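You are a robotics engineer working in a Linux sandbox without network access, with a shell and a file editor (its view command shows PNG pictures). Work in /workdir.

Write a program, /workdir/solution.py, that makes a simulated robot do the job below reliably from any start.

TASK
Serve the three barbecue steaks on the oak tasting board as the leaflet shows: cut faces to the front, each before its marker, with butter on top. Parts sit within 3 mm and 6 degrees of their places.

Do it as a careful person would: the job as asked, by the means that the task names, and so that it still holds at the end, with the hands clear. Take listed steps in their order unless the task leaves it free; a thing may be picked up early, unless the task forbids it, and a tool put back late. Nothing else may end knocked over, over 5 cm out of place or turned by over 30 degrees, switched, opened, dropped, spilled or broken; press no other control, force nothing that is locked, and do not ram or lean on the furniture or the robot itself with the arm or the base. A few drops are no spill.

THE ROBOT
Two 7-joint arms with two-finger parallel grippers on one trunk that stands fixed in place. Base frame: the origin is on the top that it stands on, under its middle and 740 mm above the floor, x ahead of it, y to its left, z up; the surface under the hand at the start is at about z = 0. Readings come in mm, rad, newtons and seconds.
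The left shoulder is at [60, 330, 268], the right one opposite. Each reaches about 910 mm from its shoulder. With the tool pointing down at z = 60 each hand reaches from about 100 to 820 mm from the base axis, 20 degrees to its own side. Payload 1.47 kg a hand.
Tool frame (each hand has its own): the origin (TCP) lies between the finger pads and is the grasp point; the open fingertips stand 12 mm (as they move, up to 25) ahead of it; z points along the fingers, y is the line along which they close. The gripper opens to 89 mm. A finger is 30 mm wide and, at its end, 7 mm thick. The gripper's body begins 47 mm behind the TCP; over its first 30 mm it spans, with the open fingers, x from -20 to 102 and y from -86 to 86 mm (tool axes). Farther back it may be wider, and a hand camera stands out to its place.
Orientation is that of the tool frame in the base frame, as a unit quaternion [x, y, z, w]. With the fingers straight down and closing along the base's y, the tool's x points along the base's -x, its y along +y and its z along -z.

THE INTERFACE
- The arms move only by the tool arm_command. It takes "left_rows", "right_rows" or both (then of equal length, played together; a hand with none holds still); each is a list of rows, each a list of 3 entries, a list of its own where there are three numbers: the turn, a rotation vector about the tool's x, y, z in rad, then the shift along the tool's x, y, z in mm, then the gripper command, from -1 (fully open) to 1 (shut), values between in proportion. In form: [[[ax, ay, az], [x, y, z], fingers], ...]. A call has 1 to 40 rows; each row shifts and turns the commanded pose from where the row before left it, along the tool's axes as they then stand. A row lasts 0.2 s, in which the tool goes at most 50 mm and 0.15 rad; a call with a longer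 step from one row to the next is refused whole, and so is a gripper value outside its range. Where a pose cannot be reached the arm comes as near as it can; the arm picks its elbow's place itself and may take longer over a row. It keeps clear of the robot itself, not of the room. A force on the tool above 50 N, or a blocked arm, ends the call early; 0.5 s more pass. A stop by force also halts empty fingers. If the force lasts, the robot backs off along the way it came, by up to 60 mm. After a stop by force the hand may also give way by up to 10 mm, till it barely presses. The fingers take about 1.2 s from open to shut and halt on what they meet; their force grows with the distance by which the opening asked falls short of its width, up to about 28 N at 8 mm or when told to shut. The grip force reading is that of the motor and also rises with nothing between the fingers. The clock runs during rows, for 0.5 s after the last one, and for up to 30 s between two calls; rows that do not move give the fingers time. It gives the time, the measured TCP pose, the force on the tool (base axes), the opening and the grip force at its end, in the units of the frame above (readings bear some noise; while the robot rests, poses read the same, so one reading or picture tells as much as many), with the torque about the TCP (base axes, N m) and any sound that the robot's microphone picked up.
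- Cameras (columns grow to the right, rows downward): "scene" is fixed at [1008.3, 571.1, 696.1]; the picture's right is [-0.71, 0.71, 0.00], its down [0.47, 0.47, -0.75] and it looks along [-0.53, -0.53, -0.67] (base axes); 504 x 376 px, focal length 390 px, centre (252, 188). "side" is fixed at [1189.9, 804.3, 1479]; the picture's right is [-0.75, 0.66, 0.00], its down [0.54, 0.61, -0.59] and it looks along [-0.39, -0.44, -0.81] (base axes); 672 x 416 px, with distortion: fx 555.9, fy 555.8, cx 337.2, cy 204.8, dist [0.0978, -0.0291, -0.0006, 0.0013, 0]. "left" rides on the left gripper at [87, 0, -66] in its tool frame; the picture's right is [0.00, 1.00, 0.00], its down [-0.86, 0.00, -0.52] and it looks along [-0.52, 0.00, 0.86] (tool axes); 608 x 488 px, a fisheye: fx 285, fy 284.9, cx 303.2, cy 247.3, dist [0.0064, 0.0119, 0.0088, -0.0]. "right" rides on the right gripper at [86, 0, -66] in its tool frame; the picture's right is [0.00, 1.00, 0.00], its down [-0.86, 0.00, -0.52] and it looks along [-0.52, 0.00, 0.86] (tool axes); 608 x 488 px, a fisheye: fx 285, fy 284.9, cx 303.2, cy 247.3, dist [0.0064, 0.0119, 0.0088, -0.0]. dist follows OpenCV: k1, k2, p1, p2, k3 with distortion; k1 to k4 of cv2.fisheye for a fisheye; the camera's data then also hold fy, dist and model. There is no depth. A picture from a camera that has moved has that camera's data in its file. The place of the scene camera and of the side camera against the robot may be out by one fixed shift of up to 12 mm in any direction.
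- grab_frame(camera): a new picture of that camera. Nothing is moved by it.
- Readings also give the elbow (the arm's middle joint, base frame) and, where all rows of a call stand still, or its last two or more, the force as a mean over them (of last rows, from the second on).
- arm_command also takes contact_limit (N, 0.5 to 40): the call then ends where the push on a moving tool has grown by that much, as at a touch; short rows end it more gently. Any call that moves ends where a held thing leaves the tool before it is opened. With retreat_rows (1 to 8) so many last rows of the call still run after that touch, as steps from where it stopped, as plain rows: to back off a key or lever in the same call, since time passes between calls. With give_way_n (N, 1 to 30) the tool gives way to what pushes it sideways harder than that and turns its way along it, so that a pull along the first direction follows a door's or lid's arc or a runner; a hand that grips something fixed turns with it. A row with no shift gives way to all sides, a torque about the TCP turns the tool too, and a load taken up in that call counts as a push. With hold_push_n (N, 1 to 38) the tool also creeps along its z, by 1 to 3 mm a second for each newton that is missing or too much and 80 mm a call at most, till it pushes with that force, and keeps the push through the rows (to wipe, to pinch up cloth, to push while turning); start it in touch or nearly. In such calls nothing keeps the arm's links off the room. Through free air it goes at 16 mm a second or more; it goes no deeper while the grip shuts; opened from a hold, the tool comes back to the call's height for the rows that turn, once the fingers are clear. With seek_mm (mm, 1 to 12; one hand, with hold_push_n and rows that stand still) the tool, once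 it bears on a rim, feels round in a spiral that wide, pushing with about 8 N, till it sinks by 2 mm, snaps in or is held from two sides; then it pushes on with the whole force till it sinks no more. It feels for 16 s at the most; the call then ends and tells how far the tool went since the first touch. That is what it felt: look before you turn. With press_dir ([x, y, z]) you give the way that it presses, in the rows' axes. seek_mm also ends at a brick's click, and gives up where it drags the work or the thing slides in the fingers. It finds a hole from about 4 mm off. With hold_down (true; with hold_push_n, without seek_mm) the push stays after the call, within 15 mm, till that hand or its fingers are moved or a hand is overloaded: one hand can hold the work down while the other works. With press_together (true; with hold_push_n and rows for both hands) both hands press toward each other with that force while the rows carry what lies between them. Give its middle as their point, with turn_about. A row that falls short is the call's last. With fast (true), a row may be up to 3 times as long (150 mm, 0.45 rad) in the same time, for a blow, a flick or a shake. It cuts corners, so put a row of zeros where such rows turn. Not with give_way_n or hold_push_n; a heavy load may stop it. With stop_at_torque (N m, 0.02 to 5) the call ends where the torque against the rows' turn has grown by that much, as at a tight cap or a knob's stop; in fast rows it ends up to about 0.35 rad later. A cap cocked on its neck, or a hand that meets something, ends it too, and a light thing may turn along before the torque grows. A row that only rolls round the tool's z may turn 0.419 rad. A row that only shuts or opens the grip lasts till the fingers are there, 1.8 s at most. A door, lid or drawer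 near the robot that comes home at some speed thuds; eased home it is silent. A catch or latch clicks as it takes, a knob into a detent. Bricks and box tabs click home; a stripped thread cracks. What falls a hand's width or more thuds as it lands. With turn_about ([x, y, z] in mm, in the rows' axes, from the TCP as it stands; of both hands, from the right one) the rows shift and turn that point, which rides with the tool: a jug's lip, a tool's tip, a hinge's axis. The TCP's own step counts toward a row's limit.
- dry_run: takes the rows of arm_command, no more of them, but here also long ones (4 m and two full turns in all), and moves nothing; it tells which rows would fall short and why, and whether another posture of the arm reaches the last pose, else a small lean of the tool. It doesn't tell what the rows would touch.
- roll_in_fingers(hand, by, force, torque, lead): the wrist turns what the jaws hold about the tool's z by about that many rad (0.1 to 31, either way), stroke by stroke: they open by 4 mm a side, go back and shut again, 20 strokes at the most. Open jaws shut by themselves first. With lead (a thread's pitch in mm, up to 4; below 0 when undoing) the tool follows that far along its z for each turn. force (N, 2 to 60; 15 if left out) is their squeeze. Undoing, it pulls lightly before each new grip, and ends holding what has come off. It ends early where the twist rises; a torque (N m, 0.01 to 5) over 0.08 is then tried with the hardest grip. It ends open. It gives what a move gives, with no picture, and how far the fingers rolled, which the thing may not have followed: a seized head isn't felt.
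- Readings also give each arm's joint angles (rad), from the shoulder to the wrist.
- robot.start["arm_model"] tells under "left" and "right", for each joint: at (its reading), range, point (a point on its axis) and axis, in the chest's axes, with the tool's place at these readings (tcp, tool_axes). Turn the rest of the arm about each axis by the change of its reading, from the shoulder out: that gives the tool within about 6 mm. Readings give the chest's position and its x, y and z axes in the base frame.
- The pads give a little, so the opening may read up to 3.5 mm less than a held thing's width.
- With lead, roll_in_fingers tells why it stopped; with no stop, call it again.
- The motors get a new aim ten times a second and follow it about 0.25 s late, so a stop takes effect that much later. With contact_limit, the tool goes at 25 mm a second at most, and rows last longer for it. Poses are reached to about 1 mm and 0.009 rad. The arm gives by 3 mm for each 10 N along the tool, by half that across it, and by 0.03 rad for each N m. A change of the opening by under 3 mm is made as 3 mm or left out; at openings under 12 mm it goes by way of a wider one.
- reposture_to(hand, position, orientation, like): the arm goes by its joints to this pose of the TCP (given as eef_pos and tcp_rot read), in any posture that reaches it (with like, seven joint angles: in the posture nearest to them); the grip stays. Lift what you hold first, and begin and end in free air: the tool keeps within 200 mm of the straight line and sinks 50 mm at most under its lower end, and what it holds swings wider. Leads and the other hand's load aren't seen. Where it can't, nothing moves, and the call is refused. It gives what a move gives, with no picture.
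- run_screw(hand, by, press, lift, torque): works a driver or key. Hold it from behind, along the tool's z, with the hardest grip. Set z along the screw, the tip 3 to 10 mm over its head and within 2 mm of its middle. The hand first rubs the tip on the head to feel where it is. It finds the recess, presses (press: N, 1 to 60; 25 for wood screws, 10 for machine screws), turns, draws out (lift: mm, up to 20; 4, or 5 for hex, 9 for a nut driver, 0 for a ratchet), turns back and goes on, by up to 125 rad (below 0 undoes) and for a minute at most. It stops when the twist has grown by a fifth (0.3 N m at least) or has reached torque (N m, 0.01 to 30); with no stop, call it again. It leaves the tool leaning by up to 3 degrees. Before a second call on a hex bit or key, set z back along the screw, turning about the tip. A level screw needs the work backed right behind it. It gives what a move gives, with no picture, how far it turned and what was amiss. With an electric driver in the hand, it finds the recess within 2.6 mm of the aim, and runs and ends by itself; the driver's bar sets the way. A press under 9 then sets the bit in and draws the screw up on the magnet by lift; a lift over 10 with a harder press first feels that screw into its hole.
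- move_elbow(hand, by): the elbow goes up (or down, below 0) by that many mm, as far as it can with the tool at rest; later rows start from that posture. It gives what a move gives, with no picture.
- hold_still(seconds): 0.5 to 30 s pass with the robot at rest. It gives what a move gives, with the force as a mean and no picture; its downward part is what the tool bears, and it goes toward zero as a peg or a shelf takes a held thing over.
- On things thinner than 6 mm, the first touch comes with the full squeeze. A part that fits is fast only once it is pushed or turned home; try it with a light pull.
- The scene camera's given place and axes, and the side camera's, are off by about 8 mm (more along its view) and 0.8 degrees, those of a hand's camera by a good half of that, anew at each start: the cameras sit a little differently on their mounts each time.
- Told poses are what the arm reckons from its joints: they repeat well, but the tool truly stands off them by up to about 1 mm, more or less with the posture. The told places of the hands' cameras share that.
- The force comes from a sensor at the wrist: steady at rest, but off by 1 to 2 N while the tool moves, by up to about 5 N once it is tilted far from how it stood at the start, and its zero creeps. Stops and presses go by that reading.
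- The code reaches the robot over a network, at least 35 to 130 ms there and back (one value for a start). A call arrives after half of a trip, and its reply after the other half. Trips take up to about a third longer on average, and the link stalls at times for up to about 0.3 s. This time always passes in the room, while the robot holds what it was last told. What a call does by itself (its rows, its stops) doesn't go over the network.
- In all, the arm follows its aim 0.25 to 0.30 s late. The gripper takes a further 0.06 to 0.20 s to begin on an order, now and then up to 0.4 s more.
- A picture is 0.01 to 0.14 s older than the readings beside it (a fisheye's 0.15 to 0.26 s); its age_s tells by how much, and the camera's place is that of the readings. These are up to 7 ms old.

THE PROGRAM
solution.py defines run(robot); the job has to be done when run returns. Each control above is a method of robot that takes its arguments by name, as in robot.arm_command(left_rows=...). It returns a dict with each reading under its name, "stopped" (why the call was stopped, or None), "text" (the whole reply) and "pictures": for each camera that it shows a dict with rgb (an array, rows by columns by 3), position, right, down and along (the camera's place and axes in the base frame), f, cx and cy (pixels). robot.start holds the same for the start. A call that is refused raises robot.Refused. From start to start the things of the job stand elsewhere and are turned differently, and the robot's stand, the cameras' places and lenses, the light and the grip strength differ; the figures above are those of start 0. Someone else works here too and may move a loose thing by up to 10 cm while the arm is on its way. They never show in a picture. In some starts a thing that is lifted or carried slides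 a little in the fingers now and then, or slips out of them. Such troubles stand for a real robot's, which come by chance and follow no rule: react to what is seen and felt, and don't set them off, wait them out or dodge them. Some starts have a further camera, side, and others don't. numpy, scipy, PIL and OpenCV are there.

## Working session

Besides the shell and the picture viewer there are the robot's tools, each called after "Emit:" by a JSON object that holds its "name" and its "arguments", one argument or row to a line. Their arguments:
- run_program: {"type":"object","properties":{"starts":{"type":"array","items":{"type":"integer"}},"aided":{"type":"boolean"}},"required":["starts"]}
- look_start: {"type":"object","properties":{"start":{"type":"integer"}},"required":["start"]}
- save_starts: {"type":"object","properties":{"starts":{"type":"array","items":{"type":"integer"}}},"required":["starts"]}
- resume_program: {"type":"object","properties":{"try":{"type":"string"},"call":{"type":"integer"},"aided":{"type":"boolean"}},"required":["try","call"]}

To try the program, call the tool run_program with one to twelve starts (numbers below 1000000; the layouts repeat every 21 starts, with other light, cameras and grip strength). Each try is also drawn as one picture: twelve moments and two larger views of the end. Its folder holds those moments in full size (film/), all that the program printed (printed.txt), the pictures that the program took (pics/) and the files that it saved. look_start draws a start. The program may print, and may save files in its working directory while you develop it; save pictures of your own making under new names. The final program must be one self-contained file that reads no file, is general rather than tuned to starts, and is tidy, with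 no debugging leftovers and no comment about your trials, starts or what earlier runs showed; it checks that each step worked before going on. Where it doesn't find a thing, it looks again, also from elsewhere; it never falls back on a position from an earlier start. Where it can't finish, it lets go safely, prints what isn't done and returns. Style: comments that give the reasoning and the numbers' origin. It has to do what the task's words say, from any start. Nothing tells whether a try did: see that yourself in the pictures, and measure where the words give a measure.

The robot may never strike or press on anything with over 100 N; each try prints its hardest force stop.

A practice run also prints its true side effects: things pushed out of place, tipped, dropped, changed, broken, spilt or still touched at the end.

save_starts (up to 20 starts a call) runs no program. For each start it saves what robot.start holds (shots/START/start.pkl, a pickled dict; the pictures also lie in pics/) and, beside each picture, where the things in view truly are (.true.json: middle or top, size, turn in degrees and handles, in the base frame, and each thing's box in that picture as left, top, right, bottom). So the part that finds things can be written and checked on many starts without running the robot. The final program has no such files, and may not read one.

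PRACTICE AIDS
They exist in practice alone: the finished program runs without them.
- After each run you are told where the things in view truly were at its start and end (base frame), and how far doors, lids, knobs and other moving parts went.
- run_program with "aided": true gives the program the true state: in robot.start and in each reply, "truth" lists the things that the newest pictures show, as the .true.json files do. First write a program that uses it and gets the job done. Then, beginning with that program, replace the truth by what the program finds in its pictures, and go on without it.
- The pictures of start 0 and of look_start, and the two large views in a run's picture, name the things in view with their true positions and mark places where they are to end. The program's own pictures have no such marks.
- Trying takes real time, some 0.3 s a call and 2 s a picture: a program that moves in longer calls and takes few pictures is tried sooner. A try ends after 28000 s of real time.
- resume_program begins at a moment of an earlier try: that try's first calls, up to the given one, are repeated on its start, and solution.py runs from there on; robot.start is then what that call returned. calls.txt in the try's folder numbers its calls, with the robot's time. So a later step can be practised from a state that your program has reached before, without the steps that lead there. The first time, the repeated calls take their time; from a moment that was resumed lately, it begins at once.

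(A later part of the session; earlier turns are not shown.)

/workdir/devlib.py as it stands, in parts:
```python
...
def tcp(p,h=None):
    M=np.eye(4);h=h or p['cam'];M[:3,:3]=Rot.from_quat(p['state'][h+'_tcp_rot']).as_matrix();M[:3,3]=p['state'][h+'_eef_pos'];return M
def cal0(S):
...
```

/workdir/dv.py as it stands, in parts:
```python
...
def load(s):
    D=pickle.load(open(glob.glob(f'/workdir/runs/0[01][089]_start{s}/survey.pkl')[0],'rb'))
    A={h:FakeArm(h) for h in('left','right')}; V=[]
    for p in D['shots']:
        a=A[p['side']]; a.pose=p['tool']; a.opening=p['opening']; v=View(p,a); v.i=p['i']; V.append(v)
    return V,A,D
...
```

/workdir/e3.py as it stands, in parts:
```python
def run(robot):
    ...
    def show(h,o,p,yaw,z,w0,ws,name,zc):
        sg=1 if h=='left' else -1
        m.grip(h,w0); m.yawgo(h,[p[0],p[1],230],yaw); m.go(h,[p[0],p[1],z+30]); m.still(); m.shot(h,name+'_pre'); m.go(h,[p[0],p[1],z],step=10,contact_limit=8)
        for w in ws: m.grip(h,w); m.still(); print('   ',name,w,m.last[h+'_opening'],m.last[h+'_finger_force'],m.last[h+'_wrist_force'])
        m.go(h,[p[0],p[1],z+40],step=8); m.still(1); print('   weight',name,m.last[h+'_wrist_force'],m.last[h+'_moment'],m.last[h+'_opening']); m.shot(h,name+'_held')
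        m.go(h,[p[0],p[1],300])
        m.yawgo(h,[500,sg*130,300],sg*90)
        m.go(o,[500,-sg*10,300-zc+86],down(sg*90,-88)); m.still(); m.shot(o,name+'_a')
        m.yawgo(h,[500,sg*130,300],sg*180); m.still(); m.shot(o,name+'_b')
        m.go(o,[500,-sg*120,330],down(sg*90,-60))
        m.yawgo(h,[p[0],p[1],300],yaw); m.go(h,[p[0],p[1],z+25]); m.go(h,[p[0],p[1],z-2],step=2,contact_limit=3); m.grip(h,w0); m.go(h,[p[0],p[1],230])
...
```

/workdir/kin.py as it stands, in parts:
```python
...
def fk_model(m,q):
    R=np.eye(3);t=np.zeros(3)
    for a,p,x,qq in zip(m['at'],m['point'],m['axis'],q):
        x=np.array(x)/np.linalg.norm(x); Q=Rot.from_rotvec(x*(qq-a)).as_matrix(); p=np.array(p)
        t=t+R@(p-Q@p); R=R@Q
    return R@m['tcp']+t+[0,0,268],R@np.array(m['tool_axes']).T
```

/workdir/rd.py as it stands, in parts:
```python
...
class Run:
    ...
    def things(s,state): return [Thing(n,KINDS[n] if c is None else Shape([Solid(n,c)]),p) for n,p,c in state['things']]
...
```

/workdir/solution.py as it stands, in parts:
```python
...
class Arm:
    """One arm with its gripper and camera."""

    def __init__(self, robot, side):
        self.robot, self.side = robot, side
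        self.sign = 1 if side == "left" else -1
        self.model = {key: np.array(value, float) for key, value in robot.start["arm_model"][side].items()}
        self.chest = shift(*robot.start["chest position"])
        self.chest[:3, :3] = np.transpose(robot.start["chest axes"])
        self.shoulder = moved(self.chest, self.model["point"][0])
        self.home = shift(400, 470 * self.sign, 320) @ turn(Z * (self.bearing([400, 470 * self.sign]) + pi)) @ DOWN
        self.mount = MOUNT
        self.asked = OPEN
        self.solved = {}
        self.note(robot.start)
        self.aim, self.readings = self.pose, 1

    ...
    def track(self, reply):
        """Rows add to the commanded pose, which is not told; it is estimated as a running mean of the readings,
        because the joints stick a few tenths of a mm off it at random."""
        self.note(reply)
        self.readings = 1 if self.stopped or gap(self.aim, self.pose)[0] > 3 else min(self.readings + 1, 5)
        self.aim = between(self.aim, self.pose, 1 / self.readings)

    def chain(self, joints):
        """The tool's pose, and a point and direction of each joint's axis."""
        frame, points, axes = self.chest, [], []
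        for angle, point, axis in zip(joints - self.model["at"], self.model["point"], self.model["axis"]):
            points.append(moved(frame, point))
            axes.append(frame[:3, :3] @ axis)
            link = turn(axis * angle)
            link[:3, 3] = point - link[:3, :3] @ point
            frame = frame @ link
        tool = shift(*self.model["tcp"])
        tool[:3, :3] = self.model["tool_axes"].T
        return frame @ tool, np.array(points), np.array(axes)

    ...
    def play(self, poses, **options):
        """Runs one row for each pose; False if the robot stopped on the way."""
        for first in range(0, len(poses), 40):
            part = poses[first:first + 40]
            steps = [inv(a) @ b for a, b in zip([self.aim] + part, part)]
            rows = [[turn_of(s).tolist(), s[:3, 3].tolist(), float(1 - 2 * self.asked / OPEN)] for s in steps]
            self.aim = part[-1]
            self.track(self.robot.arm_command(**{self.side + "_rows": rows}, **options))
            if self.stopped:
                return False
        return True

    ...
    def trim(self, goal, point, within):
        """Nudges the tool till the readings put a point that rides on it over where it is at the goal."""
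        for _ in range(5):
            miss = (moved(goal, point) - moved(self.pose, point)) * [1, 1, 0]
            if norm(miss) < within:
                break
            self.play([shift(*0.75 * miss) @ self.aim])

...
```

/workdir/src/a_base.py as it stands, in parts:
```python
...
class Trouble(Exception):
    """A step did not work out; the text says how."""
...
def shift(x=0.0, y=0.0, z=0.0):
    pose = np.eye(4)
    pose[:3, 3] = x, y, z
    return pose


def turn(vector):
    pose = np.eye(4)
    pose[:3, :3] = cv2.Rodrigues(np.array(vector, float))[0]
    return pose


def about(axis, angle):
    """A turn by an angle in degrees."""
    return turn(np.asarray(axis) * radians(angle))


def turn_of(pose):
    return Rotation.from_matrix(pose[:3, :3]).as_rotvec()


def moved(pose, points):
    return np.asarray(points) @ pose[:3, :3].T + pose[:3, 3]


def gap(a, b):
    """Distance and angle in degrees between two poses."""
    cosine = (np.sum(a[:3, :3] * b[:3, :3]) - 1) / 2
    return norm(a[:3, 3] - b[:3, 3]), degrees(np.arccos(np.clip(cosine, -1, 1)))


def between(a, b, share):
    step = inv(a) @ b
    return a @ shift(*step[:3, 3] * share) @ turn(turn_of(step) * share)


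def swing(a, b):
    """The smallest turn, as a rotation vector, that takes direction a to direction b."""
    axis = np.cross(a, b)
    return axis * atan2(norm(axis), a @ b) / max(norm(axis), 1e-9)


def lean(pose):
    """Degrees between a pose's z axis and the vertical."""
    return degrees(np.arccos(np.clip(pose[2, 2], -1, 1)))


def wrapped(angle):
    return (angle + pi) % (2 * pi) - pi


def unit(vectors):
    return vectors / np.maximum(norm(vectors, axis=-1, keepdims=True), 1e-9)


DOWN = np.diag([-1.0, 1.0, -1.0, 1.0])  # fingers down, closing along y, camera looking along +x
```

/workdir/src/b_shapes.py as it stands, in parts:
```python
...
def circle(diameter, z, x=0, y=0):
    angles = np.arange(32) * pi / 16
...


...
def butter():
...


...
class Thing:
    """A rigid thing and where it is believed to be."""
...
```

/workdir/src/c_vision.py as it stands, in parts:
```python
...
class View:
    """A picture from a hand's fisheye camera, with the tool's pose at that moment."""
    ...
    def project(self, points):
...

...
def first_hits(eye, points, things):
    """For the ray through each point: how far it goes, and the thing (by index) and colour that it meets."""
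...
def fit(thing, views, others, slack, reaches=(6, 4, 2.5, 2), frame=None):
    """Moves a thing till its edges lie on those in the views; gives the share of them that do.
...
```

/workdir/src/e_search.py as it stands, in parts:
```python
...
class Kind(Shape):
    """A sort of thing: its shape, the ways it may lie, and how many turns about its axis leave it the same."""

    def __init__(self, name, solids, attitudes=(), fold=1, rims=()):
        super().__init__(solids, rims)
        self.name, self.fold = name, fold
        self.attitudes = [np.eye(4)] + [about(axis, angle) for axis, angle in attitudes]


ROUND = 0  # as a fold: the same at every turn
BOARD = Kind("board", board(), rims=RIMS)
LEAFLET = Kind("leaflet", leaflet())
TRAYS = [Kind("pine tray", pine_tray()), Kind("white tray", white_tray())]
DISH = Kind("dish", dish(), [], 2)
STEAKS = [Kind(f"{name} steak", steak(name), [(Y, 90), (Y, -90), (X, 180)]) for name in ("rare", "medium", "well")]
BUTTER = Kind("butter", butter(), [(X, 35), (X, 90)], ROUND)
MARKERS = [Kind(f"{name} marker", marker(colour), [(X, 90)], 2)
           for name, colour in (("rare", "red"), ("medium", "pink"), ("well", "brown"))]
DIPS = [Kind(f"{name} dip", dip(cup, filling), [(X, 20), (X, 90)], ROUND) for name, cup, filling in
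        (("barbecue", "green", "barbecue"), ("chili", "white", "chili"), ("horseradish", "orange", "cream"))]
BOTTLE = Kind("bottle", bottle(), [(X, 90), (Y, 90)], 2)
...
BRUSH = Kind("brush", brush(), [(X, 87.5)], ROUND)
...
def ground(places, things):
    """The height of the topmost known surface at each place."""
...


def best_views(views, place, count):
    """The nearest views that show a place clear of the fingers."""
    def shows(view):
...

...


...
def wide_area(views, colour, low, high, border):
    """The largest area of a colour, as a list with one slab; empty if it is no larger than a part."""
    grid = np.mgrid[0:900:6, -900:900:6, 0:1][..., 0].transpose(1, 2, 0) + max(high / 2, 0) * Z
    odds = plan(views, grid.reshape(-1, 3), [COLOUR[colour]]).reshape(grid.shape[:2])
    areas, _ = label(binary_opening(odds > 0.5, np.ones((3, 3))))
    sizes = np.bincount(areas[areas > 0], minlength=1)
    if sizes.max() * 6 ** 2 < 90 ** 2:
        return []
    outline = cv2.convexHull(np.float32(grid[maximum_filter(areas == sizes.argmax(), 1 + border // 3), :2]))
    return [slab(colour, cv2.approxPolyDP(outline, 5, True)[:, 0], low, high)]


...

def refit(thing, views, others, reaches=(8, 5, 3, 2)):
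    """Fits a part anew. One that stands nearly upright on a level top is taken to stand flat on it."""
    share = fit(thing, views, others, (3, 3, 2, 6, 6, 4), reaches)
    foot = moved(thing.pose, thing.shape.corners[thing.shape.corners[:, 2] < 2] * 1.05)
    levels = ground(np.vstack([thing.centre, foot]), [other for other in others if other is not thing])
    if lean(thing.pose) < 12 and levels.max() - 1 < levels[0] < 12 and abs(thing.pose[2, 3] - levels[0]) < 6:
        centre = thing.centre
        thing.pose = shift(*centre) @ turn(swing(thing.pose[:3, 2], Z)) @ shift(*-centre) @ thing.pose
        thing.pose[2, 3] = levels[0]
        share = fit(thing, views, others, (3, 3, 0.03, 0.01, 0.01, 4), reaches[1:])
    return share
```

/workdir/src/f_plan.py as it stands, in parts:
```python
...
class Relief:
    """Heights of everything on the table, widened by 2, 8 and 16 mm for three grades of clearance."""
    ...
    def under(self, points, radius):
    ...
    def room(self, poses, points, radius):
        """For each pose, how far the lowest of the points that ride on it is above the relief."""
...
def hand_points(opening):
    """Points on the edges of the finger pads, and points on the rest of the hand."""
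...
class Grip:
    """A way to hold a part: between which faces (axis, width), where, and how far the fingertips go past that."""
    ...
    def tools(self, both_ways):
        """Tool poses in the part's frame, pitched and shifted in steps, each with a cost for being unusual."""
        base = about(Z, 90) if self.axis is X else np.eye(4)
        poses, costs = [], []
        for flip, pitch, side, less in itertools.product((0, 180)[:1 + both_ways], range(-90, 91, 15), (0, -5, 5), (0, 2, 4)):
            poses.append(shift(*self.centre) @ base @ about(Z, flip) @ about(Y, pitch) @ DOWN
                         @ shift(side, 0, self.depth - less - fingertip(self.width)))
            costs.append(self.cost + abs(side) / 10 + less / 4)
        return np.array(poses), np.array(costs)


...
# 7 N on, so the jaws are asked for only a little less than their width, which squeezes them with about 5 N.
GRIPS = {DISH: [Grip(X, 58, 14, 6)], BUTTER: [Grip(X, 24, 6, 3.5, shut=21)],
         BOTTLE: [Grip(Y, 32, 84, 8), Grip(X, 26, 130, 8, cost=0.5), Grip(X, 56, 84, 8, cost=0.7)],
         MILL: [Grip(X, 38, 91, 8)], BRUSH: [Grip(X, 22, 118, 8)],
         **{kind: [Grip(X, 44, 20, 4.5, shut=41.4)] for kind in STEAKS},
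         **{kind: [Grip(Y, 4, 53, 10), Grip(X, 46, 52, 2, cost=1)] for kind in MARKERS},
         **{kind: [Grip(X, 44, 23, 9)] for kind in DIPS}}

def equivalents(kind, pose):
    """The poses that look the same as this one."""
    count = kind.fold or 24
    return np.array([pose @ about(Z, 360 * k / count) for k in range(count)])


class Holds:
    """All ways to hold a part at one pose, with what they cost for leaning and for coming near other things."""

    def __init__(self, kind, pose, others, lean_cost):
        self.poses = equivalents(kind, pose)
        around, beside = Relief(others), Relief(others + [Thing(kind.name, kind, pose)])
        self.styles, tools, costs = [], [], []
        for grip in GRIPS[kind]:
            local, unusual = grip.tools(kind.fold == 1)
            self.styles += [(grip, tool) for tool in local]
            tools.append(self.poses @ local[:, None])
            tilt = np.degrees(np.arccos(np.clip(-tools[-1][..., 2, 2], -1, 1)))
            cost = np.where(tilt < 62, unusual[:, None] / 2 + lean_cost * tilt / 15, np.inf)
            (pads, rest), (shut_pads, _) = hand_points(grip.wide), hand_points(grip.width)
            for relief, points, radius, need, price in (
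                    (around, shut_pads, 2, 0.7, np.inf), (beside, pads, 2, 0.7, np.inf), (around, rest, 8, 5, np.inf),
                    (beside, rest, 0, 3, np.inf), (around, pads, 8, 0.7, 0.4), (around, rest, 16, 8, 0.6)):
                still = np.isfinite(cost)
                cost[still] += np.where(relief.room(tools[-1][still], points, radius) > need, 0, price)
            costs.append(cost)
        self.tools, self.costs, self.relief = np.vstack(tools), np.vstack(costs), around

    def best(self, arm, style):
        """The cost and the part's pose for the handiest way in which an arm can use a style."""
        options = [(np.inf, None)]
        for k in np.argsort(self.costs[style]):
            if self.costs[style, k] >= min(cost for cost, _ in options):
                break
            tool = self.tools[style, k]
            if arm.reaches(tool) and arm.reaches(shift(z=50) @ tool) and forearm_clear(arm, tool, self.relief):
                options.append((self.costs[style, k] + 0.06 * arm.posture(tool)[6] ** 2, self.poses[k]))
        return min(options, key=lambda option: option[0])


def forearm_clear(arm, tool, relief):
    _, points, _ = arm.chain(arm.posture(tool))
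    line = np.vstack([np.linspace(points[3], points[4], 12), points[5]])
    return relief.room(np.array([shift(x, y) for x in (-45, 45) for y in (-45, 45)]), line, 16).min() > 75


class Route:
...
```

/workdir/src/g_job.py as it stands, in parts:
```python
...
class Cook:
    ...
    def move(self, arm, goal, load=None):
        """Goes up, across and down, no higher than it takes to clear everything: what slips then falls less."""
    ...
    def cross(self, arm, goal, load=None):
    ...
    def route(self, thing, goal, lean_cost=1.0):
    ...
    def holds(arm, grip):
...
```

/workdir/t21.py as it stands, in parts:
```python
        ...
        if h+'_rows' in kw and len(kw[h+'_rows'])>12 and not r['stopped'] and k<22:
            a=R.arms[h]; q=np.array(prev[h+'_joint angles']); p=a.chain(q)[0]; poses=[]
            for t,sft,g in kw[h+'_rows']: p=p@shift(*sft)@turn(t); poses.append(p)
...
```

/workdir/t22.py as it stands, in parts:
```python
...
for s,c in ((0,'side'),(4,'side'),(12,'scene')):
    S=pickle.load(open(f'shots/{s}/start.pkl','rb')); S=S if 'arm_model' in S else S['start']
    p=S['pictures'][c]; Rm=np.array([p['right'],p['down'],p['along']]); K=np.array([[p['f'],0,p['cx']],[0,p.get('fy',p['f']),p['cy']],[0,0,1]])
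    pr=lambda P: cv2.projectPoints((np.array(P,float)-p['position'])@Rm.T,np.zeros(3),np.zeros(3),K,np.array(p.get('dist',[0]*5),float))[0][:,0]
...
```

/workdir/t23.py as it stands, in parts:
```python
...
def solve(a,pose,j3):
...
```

View /workdir/v/flecks1.png

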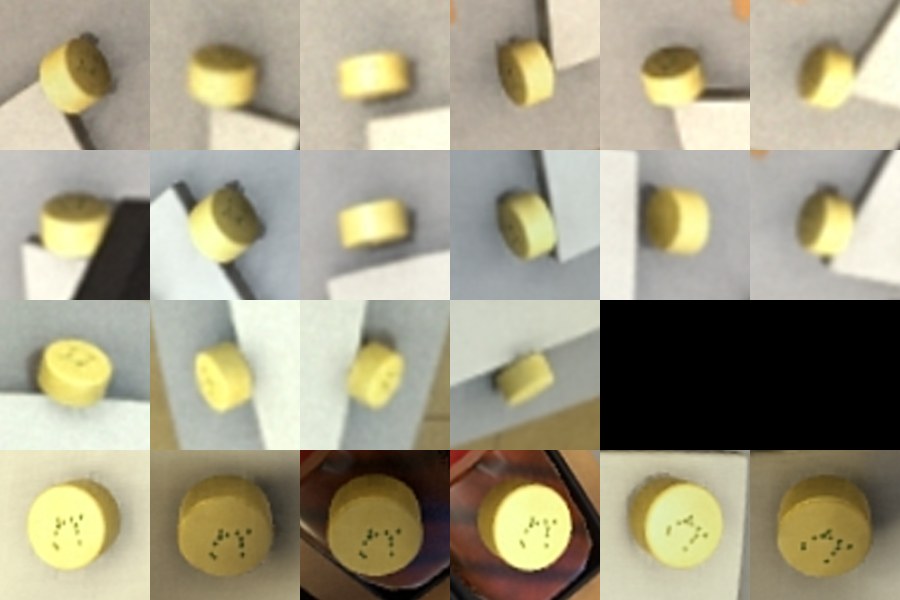

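```bash
cd /workdir; tail -n 2 v/t11_a.txt | cut -c1-300; cp -r src v/src_011; cat > src/d_arm.py <<'E'


# ---------------------------------------------------------------- the arms

OPEN = 89.0
# The camera on its stalk as the robot's description gives it; the survey finds how it really sits.
MOUNT = shift(86.6, 0, -66) @ about(Y, -31.2) @ about(Z, 90)
# The upper arm is about 47 mm thick round these points (along it, toward the other arm): it bulges at the shoulder.
UPPER_ARM = np.array([(along, share * min(72, 115 - 0.39 * along)) for along in range(0, 291, 14) for share in (0, 0.5, 1)])


class Arm:
    """One arm with its gripper and camera."""

    def __init__(self, robot, side):
        self.robot, self.side = robot, side
        self.sign = 1 if side == "left" else -1
        self.model = {key: np.array(value, float) for key, value in robot.start["arm_model"][side].items()}
        self.chest = shift(*robot.start["chest position"])
        self.chest[:3, :3] = np.transpose(robot.start["chest axes"])
        self.shoulder = moved(self.chest, self.model["point"][0])
        self.home = shift(430, 470 * self.sign, 310) @ turn(Z * (self.bearing([430, 470 * self.sign]) + pi)) @ DOWN
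        self.mount = MOUNT
        self.asked = OPEN
        self.load, self.held = None, None  # the part in the fingers and its pose in the tool's frame
        self.fence = np.array([[0, 0, 1e4]])  # points near the shoulder that the upper arm has to keep off
        self.solved = {}
        self.note(robot.start)
        self.aim, self.readings = self.pose, 1

    def note(self, reply):
        self.pose = shift(*reply[self.side + "_eef_pos"])
        self.pose[:3, :3] = Rotation.from_quat(reply[self.side + "_tcp_rot"]).as_matrix()
        self.joints = np.array(reply[self.side + "_joint angles"])
        self.force = np.array(reply[self.side + "_wrist_force"])  # dev
        self.opening = reply[self.side + "_opening"]
        self.squeeze = reply[self.side + "_finger_force"]  # dev
        self.stopped = reply["stopped"]
        if self.load:
            self.load.pose = self.pose @ self.held

    def track(self, reply):
        """Rows add to the commanded pose, which is not told; it is estimated as a running mean of the readings,
        because the joints stick a few tenths of a mm off it at random."""
        self.note(reply)
        self.readings = 1 if self.stopped or gap(self.aim, self.pose)[0] > 3 else min(self.readings + 1, 5)
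        self.aim = between(self.aim, self.pose, 1 / self.readings)

    def bearing(self, place):
        return atan2(place[1] - self.shoulder[1], place[0] - self.shoulder[0])

    def chain(self, joints):
        """The tool's pose, and a point and direction of each joint's axis."""
        frame, points, axes = self.chest, [], []
        for angle, point, axis in zip(joints - self.model["at"], self.model["point"], self.model["axis"]):
            points.append(moved(frame, point))
            axes.append(frame[:3, :3] @ axis)
            link = turn(axis * angle)
            link[:3, 3] = point - link[:3, :3] @ point
            frame = frame @ link
        tool = shift(*self.model["tcp"])
        tool[:3, :3] = self.model["tool_axes"].T
        return frame @ tool, np.array(points), np.array(axes)

    def posture(self, pose):
        """Joint angles for a pose, or None where it is out of reach."""
        key = tuple(np.round(np.r_[pose[:3, 3] / 6, pose[:3, 2] * 50]))
        if key not in self.solved:
            self.solved[key] = self.reach_for(pose[:3, 3], pose[:3, 2])
        if self.solved[key] is None:
            return None
        joints, tool = self.solved[key]
        roll = atan2(pose[:3, 0] @ tool[:3, 1], pose[:3, 0] @ tool[:3, 0])
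        way = np.sign(self.model["axis"][6] @ self.model["tool_axes"][2])
        return np.r_[joints[:6], wrapped(roll * way)]

    def reach_for(self, place, direction):
        """Damped least squares on the joints that set the tool's place and direction. The elbow is kept high, and
        turned a little inward as the arm stretches, which lifts the upper arm's bulge off the leaflet's corner."""
        free = [0, 1, 3, 4, 5]
        joints = np.array([-self.sign * self.bearing(place), 0, 0, 2, 0, 1.2, 0])
        for _ in range(30):
            joints[2] = -0.5 * max(joints[1], 0)
            tool, points, axes = self.chain(joints)
            miss = np.r_[place - tool[:3, 3], 200 * (direction - tool[:3, 2])]
            if norm(miss) < 1:
                low, high = self.model["range"].T
                # The arm is straight with its wrist 649 mm from the shoulder; the wrist flips where joint 6 is zero.
                easy = norm(points[4] - self.shoulder) < 638 and joints[5] > 0.25
                return (joints, tool) if easy and np.all((joints > low + 0.15) & (joints < high - 0.15)) else None
            slope = np.c_[np.cross(axes, tool[:3, 3] - points), 200 * np.cross(axes, tool[:3, 2])]
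            slope[1] -= 0.5 * slope[2] * (joints[1] > 0)
            step = np.linalg.solve(slope[free] @ slope[free].T + 100 * np.eye(5), slope[free] @ miss)
            joints[free] += step * min(1, 0.5 / norm(step))
        return None

    def elbow_room(self, joints):
        """How far the upper arm stays from the fence."""
        _, points, axes = self.chain(joints)
        inward = -axes[1] * np.sign(axes[1, 1]) * self.sign
        return cdist(points[0] + UPPER_ARM @ [unit(points[2] - points[0]), inward], self.fence).min() - 47

    def reaches(self, pose, back=0.9):
        """Whether a pose is in easy reach. The last joint ends at 3.05 rad, the other arm needs its room, and the
        upper arm may lean only so many rad toward the wall behind the robot."""
        joints = self.posture(pose)
        return (joints is not None and abs(joints[6]) < 2.75 and self.sign * pose[1, 3] > -290 and joints[1] > -back
                and (joints[1] < 0.3 or self.elbow_room(joints) > 3))

    def drift(self, joints, poses):
        """The joint angles at the end of a way, as the robot finds them: by the least change at each step."""
        for pose in poses:
            for _ in range(2):
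                tool, points, axes = self.chain(joints)
                slope = np.c_[np.cross(axes, tool[:3, 3] - points), 1000 * axes]
                miss = np.r_[pose[:3, 3] - tool[:3, 3], 1000 * turn_of(pose @ inv(tool))]
                joints = joints + slope @ np.linalg.solve(slope.T @ slope + 100 * np.eye(6), miss)
        return joints

    def line(self, start, end):
        """Poses about 10 mm apart from here to a pose, turning the way round that the last joint allows."""
        tilts = [swing(-Z, pose[:3, 2]) for pose in (start, end)]
        level = [turn(-tilt) @ pose @ DOWN for tilt, pose in zip(tilts, (start, end))]
        yaws = [atan2(pose[1, 0], pose[0, 0]) for pose in level]
        expected = self.sign * (self.posture(end)[6] - self.joints[6]) + self.bearing(end[:3, 3]) - self.bearing(start[:3, 3])
        spin = expected + wrapped(yaws[1] - yaws[0] - expected)
        way, tip = end[:3, 3] - start[:3, 3], tilts[1] - tilts[0]
        count = 2 + int(max(norm(way) / 10, np.hypot(spin, norm(tip)) / 0.08))
        return np.array([shift(*start[:3, 3] + s * way) @ turn(tilts[0] + s * tip) @ turn(Z * (yaws[0] + s * spin)) @ DOWN
                         for s in np.linspace(0, 1, count)])

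    @staticmethod
    def paced(way, pace):
        """The poses of the rows along a way, at so many mm and at most 8 degrees a row."""
        steps = np.array([gap(a, b) for a, b in zip(way, way[1:])])
        effort = np.cumsum(np.r_[0, (steps / [pace, 8]).max(1) + 1e-6])
        if effort[-1] < 0.005:
            return []
        # Fast moves speed up and slow down over two rows, so that nothing is jerked in the fingers.
        top = 3 if pace > 5 else 1
        count = ceil(effort[-1]) + top - 1
        speeds = np.minimum(np.minimum(np.arange(count) + 1, count - np.arange(count)), top)
        stations = np.interp(np.cumsum(speeds) / speeds.sum() * effort[-1], effort, np.arange(len(way))) - 1e-9
        return [between(way[int(s)], way[int(s) + 1], s % 1) for s in stations]

    def row(self, step):
        return [turn_of(step).tolist(), step[:3, 3].tolist(), float(1 - 2 * self.asked / OPEN)]

    def play(self, poses, **options):
        """Runs one row for each pose; False if the robot stopped on the way."""
        for first in range(0, len(poses), 40):
            part = poses[first:first + 40]
            rows = [self.row(inv(a) @ b) for a, b in zip([self.aim] + part, part)]
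            reply = self.robot.arm_command(**{self.side + "_rows": rows}, **options)
            self.aim = part[-1]
            self.track(reply)
            if self.stopped:
                return False
        return True

    def fly(self, poses):
        """Plays rows that lead through free air."""
        if not self.play(poses):
            raise Trouble(f"the {self.side} arm {self.stopped}")

    def glide(self, goal, pace):
        """A short straight move."""
        self.fly(self.paced([self.aim, goal], pace))

    def rise(self, height):
        """Lifts the tool, at first very gently."""
        self.fly([shift(z=z) @ self.aim for z in (1, 3, 7, *range(13, ceil(height), 10), height)])

    def feel(self, depth, force, step):
        """Goes down in rows of so many mm and stops at a touch; True if there was none."""
        count = max(1, ceil(abs(depth) / step))
        return self.play([shift(z=-depth * k / count) @ self.aim for k in range(1, count + 1)], contact_limit=force)

    def seek(self, radius):
        """Has the robot feel round for a hole under what it holds."""
        self.track(self.robot.arm_command(**{self.side + "_rows": [self.row(np.eye(4))] * 3}, hold_push_n=6,
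                                          seek_mm=radius, press_dir=(-self.pose[2, :3]).tolist()))
        self.aim, self.readings = self.pose, 1

    def trim(self, goal, point, within):
        """Nudges the tool till the readings put a point that rides on it over where it is at the goal."""
        for _ in range(4):
            miss = (moved(goal, point) - moved(self.pose, point)) * [1, 1, 0]
            if norm(miss) < within:
                break
            self.glide(shift(*0.75 * miss) @ self.aim, 5)

    def grip(self, width):
        self.asked = width
        self.play([self.aim] * 3)

    def picture(self):
        # A fisheye picture is up to 0.26 s old, so the arm has to have rested that long.
        self.note(self.robot.hold_still(seconds=0.5))
        return View(self.robot.grab_frame(camera=self.side)["pictures"][self.side], self)

    def reposture(self, pose, joints):
        self.note(self.robot.reposture_to(hand=self.side, position=pose[:3, 3].tolist(), like=joints.tolist(),
                                          orientation=Rotation.from_matrix(pose[:3, :3]).as_quat().tolist()))
        self.aim, self.readings = self.pose if self.stopped else pose, 1
        if self.stopped:
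            raise Trouble(f"the {self.side} arm {self.stopped}")

    def travel(self, up, across, down):
        """Plays three stretches of rows. The elbow wanders on the way, so it is set halfway across, if need be, to
        arrive in the planned posture; in small steps, because the tool sags while the joints turn."""
        half = len(across) // 2
        before, after = up + across[:half], across[half:] + down
        if after:
            middle = (before or [self.aim])[-1]
            wanted = self.drift(self.posture(after[-1]), after[-2::-1] + [middle])
            change = abs(wanted - self.drift(self.joints, before))[2]
            if change > 0.2:
                self.fly(before)
                before = []
                for joints in np.linspace(self.joints, wanted, ceil(change / 0.3) + 1)[1:]:
                    self.reposture(middle, joints)
        self.fly(before + after)
E
python - <<'E'
import re
s=open('/workdir/src/e_search.py').read()
s=s.replace('''    def __init__(self, name, solids, attitudes=(), fold=1, rims=()):
        super().__init__(solids, rims)
        self.name, self.fold = name, fold
        self.attitudes = [np.eye(4)] + [about(axis, angle) for axis, angle in attitudes]
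''','''    def __init__(self, name, solids, attitudes=(), fold=1, rims=()):
        super().__init__(solids, rims)
        self.name, self.fold = name, fold
        self.attitudes = [np.eye(4)] + [about(axis, angle) for axis, angle in attitudes]

    def equivalents(self, pose):
        """The poses that look the same as this one."""
        count = self.fold or 24
        return np.array([pose @ about(Z, 360 * k / count) for k in range(count)])

    def off(self, pose, goal):
        """How far, in mm at its middle and in degrees, a thing of this kind is from a goal."""
        distance = norm(moved(pose, self.middle) - moved(goal, self.middle))
        if self.fold == ROUND:
            return distance, lean(inv(goal) @ pose)
        return distance, min(gap(pose, same)[1] for same in self.equivalents(goal))
''')
s=s.replace('BUTTER = Kind("butter", butter(), [(X, 35), (X, 90)], ROUND)','BUTTER = Kind("butter", butter(), [(X, 40), (X, 90)], ROUND)')
i=s.index('def refit(')
s=s[:i]+'''def refit(thing, views, things, seats=(), reaches=(8, 5, 3, 2)):
    """Fits a part anew and gives the share of its edges that were found.

    A free fit is unsure of height and tilt, so the part is taken to rest flat on a level top, or in one of the
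    seats (each a pose and its play in mm), wherever that explains the views about as well.
    """
    others = [other for other in things if other is not thing]
    kind, share = thing.shape, fit(thing, views, others, (3, 3, 2, 6, 6, 4), reaches)
    flat = shift(*thing.centre) @ turn(swing(thing.pose[:3, 2], Z)) @ shift(*-thing.centre) @ thing.pose
    levels = ground(np.vstack([thing.centre, moved(flat, kind.corners[kind.corners[:, 2] < 2] * 1.05)]), others)
    rests = []
    if lean(thing.pose) < 12 and levels.max() - 1 < levels[0] < 12 and abs(flat[2, 3] - levels[0]) < 6:
        rests.append((shift(z=levels[0] - flat[2, 3]) @ flat, 3))
    for seat, play in seats:
        distance, angle = kind.off(thing.pose, seat)
        if distance < 7 and angle < 12:
            rests.append((shift(z=seat[2, 3] - flat[2, 3]) @ flat if play > 1 else seat, play))
    for pose, play in rests:
        resting = Thing(kind.name, kind, pose)
        agreed = fit(resting, views, others, (play, play, 0.05, 0.01, 0.01, 1.3 * play), reaches[1:])
        if agreed > 0.75 * share:
            thing.pose, share = resting.pose, agreed
    return share


def flecked(thing, height, views):
    """Whether the butter's face at this height shows dark flecks; None if no view has it clear and near."""
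    face = moved(thing.pose, np.vstack([circle(diameter, height) for diameter in np.arange(1, 18, 1.5)]))
    normal, darkest = unit(face.mean(0) - thing.centre), []
    for view in best_views(views, face.mean(0), 4):
        eye = view.eye[:3, 3]
        clear = np.all(first_hits(eye, face, [view.hand, thing])[1] == 1)
        if clear and normal @ unit(eye - thing.centre) > 0.45 and norm(eye - thing.centre) < 230:
            # Shadows shade the face smoothly; only the flecks are darker than their near surroundings.
            red = view.rgb[..., 0]
            around = cv2.morphologyEx(red, cv2.MORPH_CLOSE, np.ones((5, 5), np.uint8))
            column, row = np.round(view.project(face)).astype(int).T
            darkest.append(np.percentile(red[row, column] / np.maximum(around[row, column], 1), 2))
    log("flecks", height=height, darkest=darkest)
    return min(darkest) < 0.9 if darkest else None


def turn_flecks_up(thing, views):
    """The butter looks the same either way up but for its flecks; turns its pose over if they say so."""
    if flecked(thing, 12, views) is not True and (flecked(thing, 0, views) or flecked(thing, 12, views) is False):
        thing.pose = thing.pose @ shift(z=12) @ about(X, 180)
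'''
open('/workdir/src/e_search.py','w').write(s)

s=open('/workdir/src/f_plan.py').read()
s=s.replace("(0, -5, 5), (0, 2, 4)):","(0, -5, 5, -10, 10), (0, 2, 4)):")
s=s.replace("Grip(X, 58, 14, 6)","Grip(X, 58, 14, 5)")
i=s.index('def equivalents(')
s=s[:i]+'''class Holds:
    """All ways to hold a part at any of some poses, with what they cost for leaning and for coming near things."""

    def __init__(self, kind, poses, others, lean_cost=0.5, alike=True):
        self.poses = np.array(poses)
        around = Relief(others)
        beside = Relief(others + [Thing(kind.name, kind, poses[0])]) if alike else around
        self.rise = 50 if np.ptp(moved(poses[0], kind.corners)[:, 2]) < 70 else 80
        self.styles, tools, costs = [], [], []
        for grip in GRIPS[kind]:
            local, unusual = grip.tools(kind.fold == 1)
            self.styles += [(grip, tool) for tool in local]
            tools.append(self.poses @ local[:, None])
            tilt = np.degrees(np.arccos(np.clip(-tools[-1][..., 2, 2], -1, 1)))
            cost = np.where(tilt < 62, unusual[:, None] / 2 + lean_cost * tilt / 15, np.inf)
            (pads, rest), (shut_pads, _) = hand_points(grip.wide), hand_points(grip.width)
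            for relief, points, radius, need, price in (
                    (around, shut_pads, 2, 0.7, np.inf), (beside, pads, 2, 0.7, np.inf), (around, rest, 8, 5, np.inf),
                    (beside, rest, 0, 3, np.inf), (around, pads, 8, 0.7, 0.4), (around, rest, 16, 8, 0.6)):
                still = np.isfinite(cost)
                cost[still] += np.where(relief.room(tools[-1][still], points, radius) > need, 0, price)
            costs.append(cost)
        self.tools, self.costs, self.relief = np.vstack(tools), np.vstack(costs), around

    def best(self, arm, style):
        """The cost and the part's pose for the handiest way in which an arm can use a style."""
        least, pose = np.inf, None
        for k in np.argsort(self.costs[style]):
            cost, tool = self.costs[style, k], self.tools[style, k]
            if cost >= least:
                break
            if arm.reaches(tool) and arm.reaches(shift(z=self.rise) @ tool):
                joints = arm.posture(tool)
                cost += 0.06 * joints[6] ** 2 + max(0, 1 - arm.elbow_room(joints) / 15)
                if cost < least and self.forearm_clear(arm.chain(joints)[1]):
                    least, pose = cost, self.poses[k]
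        return least, pose

    def forearm_clear(self, points):
        line = np.vstack([np.linspace(points[3], points[4], 12), points[5]])
        return self.relief.room(np.array([shift(x, y) for x in (-45, 45) for y in (-45, 45)]), line, 16).min() > 75


class Route:
    """One arm's cheapest way to take a part from one pose to another without changing its grip."""

    def __init__(self, thing, picks, places, arms, place=None):
        self.thing, self.place, self.cost = thing, place, np.inf
        bounds = picks.costs.min(1) + places.costs.min(1)
        for style in np.argsort(bounds):
            if bounds[style] + 0.3 >= self.cost:
                break
            for arm in arms:
                cost, start = picks.best(arm, style)
                more, goal = places.best(arm, style) if start is not None else (np.inf, None)
                if goal is not None:
                    cost += more + norm(start[:3, 3] - arm.shoulder) / 1000
                    if cost < self.cost:
                        self.cost, self.arm, self.style, self.start, self.goal = cost, arm, style, start, goal
                        self.grip, self.tool = picks.styles[style]

    def plus(self, cost):
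        self.cost += cost
        return self


def cheapest(routes):
    return min(routes, key=lambda route: route.cost)


def free_spots(kind, things, near):
    """Two level, empty places for a part, near a point; a tall part is kept a hand's width from all else."""
    spots = np.mgrid[330:680:25, -640:641:25].reshape(2, -1).T
    relief = Relief(things)

    def round_spots(radius):
        return spots[:, None] + np.vstack([circle(2 * r, 0)[:, :2] for r in np.linspace(5, radius, ceil(radius / 20))])

    foot, space = round_spots(np.ptp(kind.corners, axis=0).max() / 2 + 15), round_spots(135 if kind.high[2] > 70 else 80)
    level = relief.under(foot, 0).min(1)
    free = (relief.under(foot, 8).max(1) < level + 1) & (relief.under(space, 16).max(1) < 12)
    free &= ground(round_spots(90).reshape(-1, 2), things[:1]).reshape(len(spots), -1).min(1) > -1
    # An arm has the most ways to hold a part about 480 mm from its shoulder.
    stretch = abs(np.hypot(spots[:, 0] - 60, abs(spots[:, 1]) - 330) - 480)
    chosen = []
    for k in np.argsort(norm(spots - near[:2], axis=1) + stretch):
        if free[k] and len(chosen) < 2 and all(norm(spots[k] - spot[:2]) > 100 for spot in chosen):
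            chosen.append(np.r_[spots[k], level[k]])
    return chosen


def laid(kind, spot, attitude):
    """Poses at all headings for a part on a spot. One that will only fall into place there is let go 2 mm up."""
    corners = moved(attitude, kind.corners - kind.middle)
    height = 2 * (kind is BUTTER and lean(attitude) > 1) - corners[:, 2].min()
    flips = (0, 180) if lean(attitude) > 1 and kind.fold != 1 else (0,)
    return [shift(*spot + height * Z) @ about(Z, yaw) @ attitude @ about(Z, flip) @ shift(*-kind.middle)
            for yaw in range(0, 360, 30) for flip in flips]


REGRIP = 1.5  # what setting a part down and taking it again costs, as much as leaning the hand by 15 degrees


def detour(thing, picks, others, arms, goals=None, target=None):
    """The cheapest first leg of a way over free spots: on to the goals, or just out of the way if there are none."""
    kind, routes = thing.shape, []
    spots = free_spots(kind, others + [thing], thing.centre)
    if goals:
        spots += [spot for spot in free_spots(kind, others, target[:3, 3]) if all(norm(spot - old) > 100 for old in spots)]

    def leg(start, end):
        return Route(thing, start, end, arms)

    for spot in spots:
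        def at(attitude):
            return Holds(kind, laid(kind, spot, attitude), others, alike=False)

        def towards(onward):
            same = Holds(kind, kind.equivalents(onward.start), others) if onward.cost < np.inf else picks
            return leg(picks, same).plus(onward.cost + REGRIP)

        stands = kind not in (*MARKERS, BRUSH)
        # Butter is too low to be laid flat by a leaning hand, but it falls flat from 40 degrees.
        landings = [at(attitude) for attitude in kind.attitudes[:stands + (kind is BUTTER)]]
        finish = leg(landings[0], goals).cost + REGRIP if goals and stands else 0
        routes += [leg(picks, landing).plus(finish + k / 2) for k, landing in enumerate(landings)]
        if (lean(thing.pose) > 60 or not stands) and len(kind.attitudes) > 1:
            lying = at(kind.attitudes[2 if kind in (BUTTER, *DIPS) else 1])
            if goals:
                onward = [leg(lying, goals)] + [leg(lying, landing).plus(finish + 0.5) for landing in landings]
                routes.append(towards(cheapest(onward)))
            else:
                routes.append(leg(picks, lying).plus(REGRIP))
    return cheapest(routes or [leg(picks, picks).plus(np.inf)])
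'''
open('/workdir/src/f_plan.py','w').write(s)
E
```

```text
19 41s 3 MISS [] leaf 0.57 274,0,89 | pine 0.70 534,-323,92 | whit 0.76 530,320,90 | bottle 0.44 337,216 l0 | mill 0.56 354,404 l0 | brush 0.63 424,399 l0
20 34s 3 MISS [] leaf 0.74 280,-9,94 | pine 0.73 530,-319,90 | whit 0.80 530,320,90 | bottle 0.45 383,232 l0 | mill 0.67 302,331 l92 | brush 0.67 425,400 l0
```

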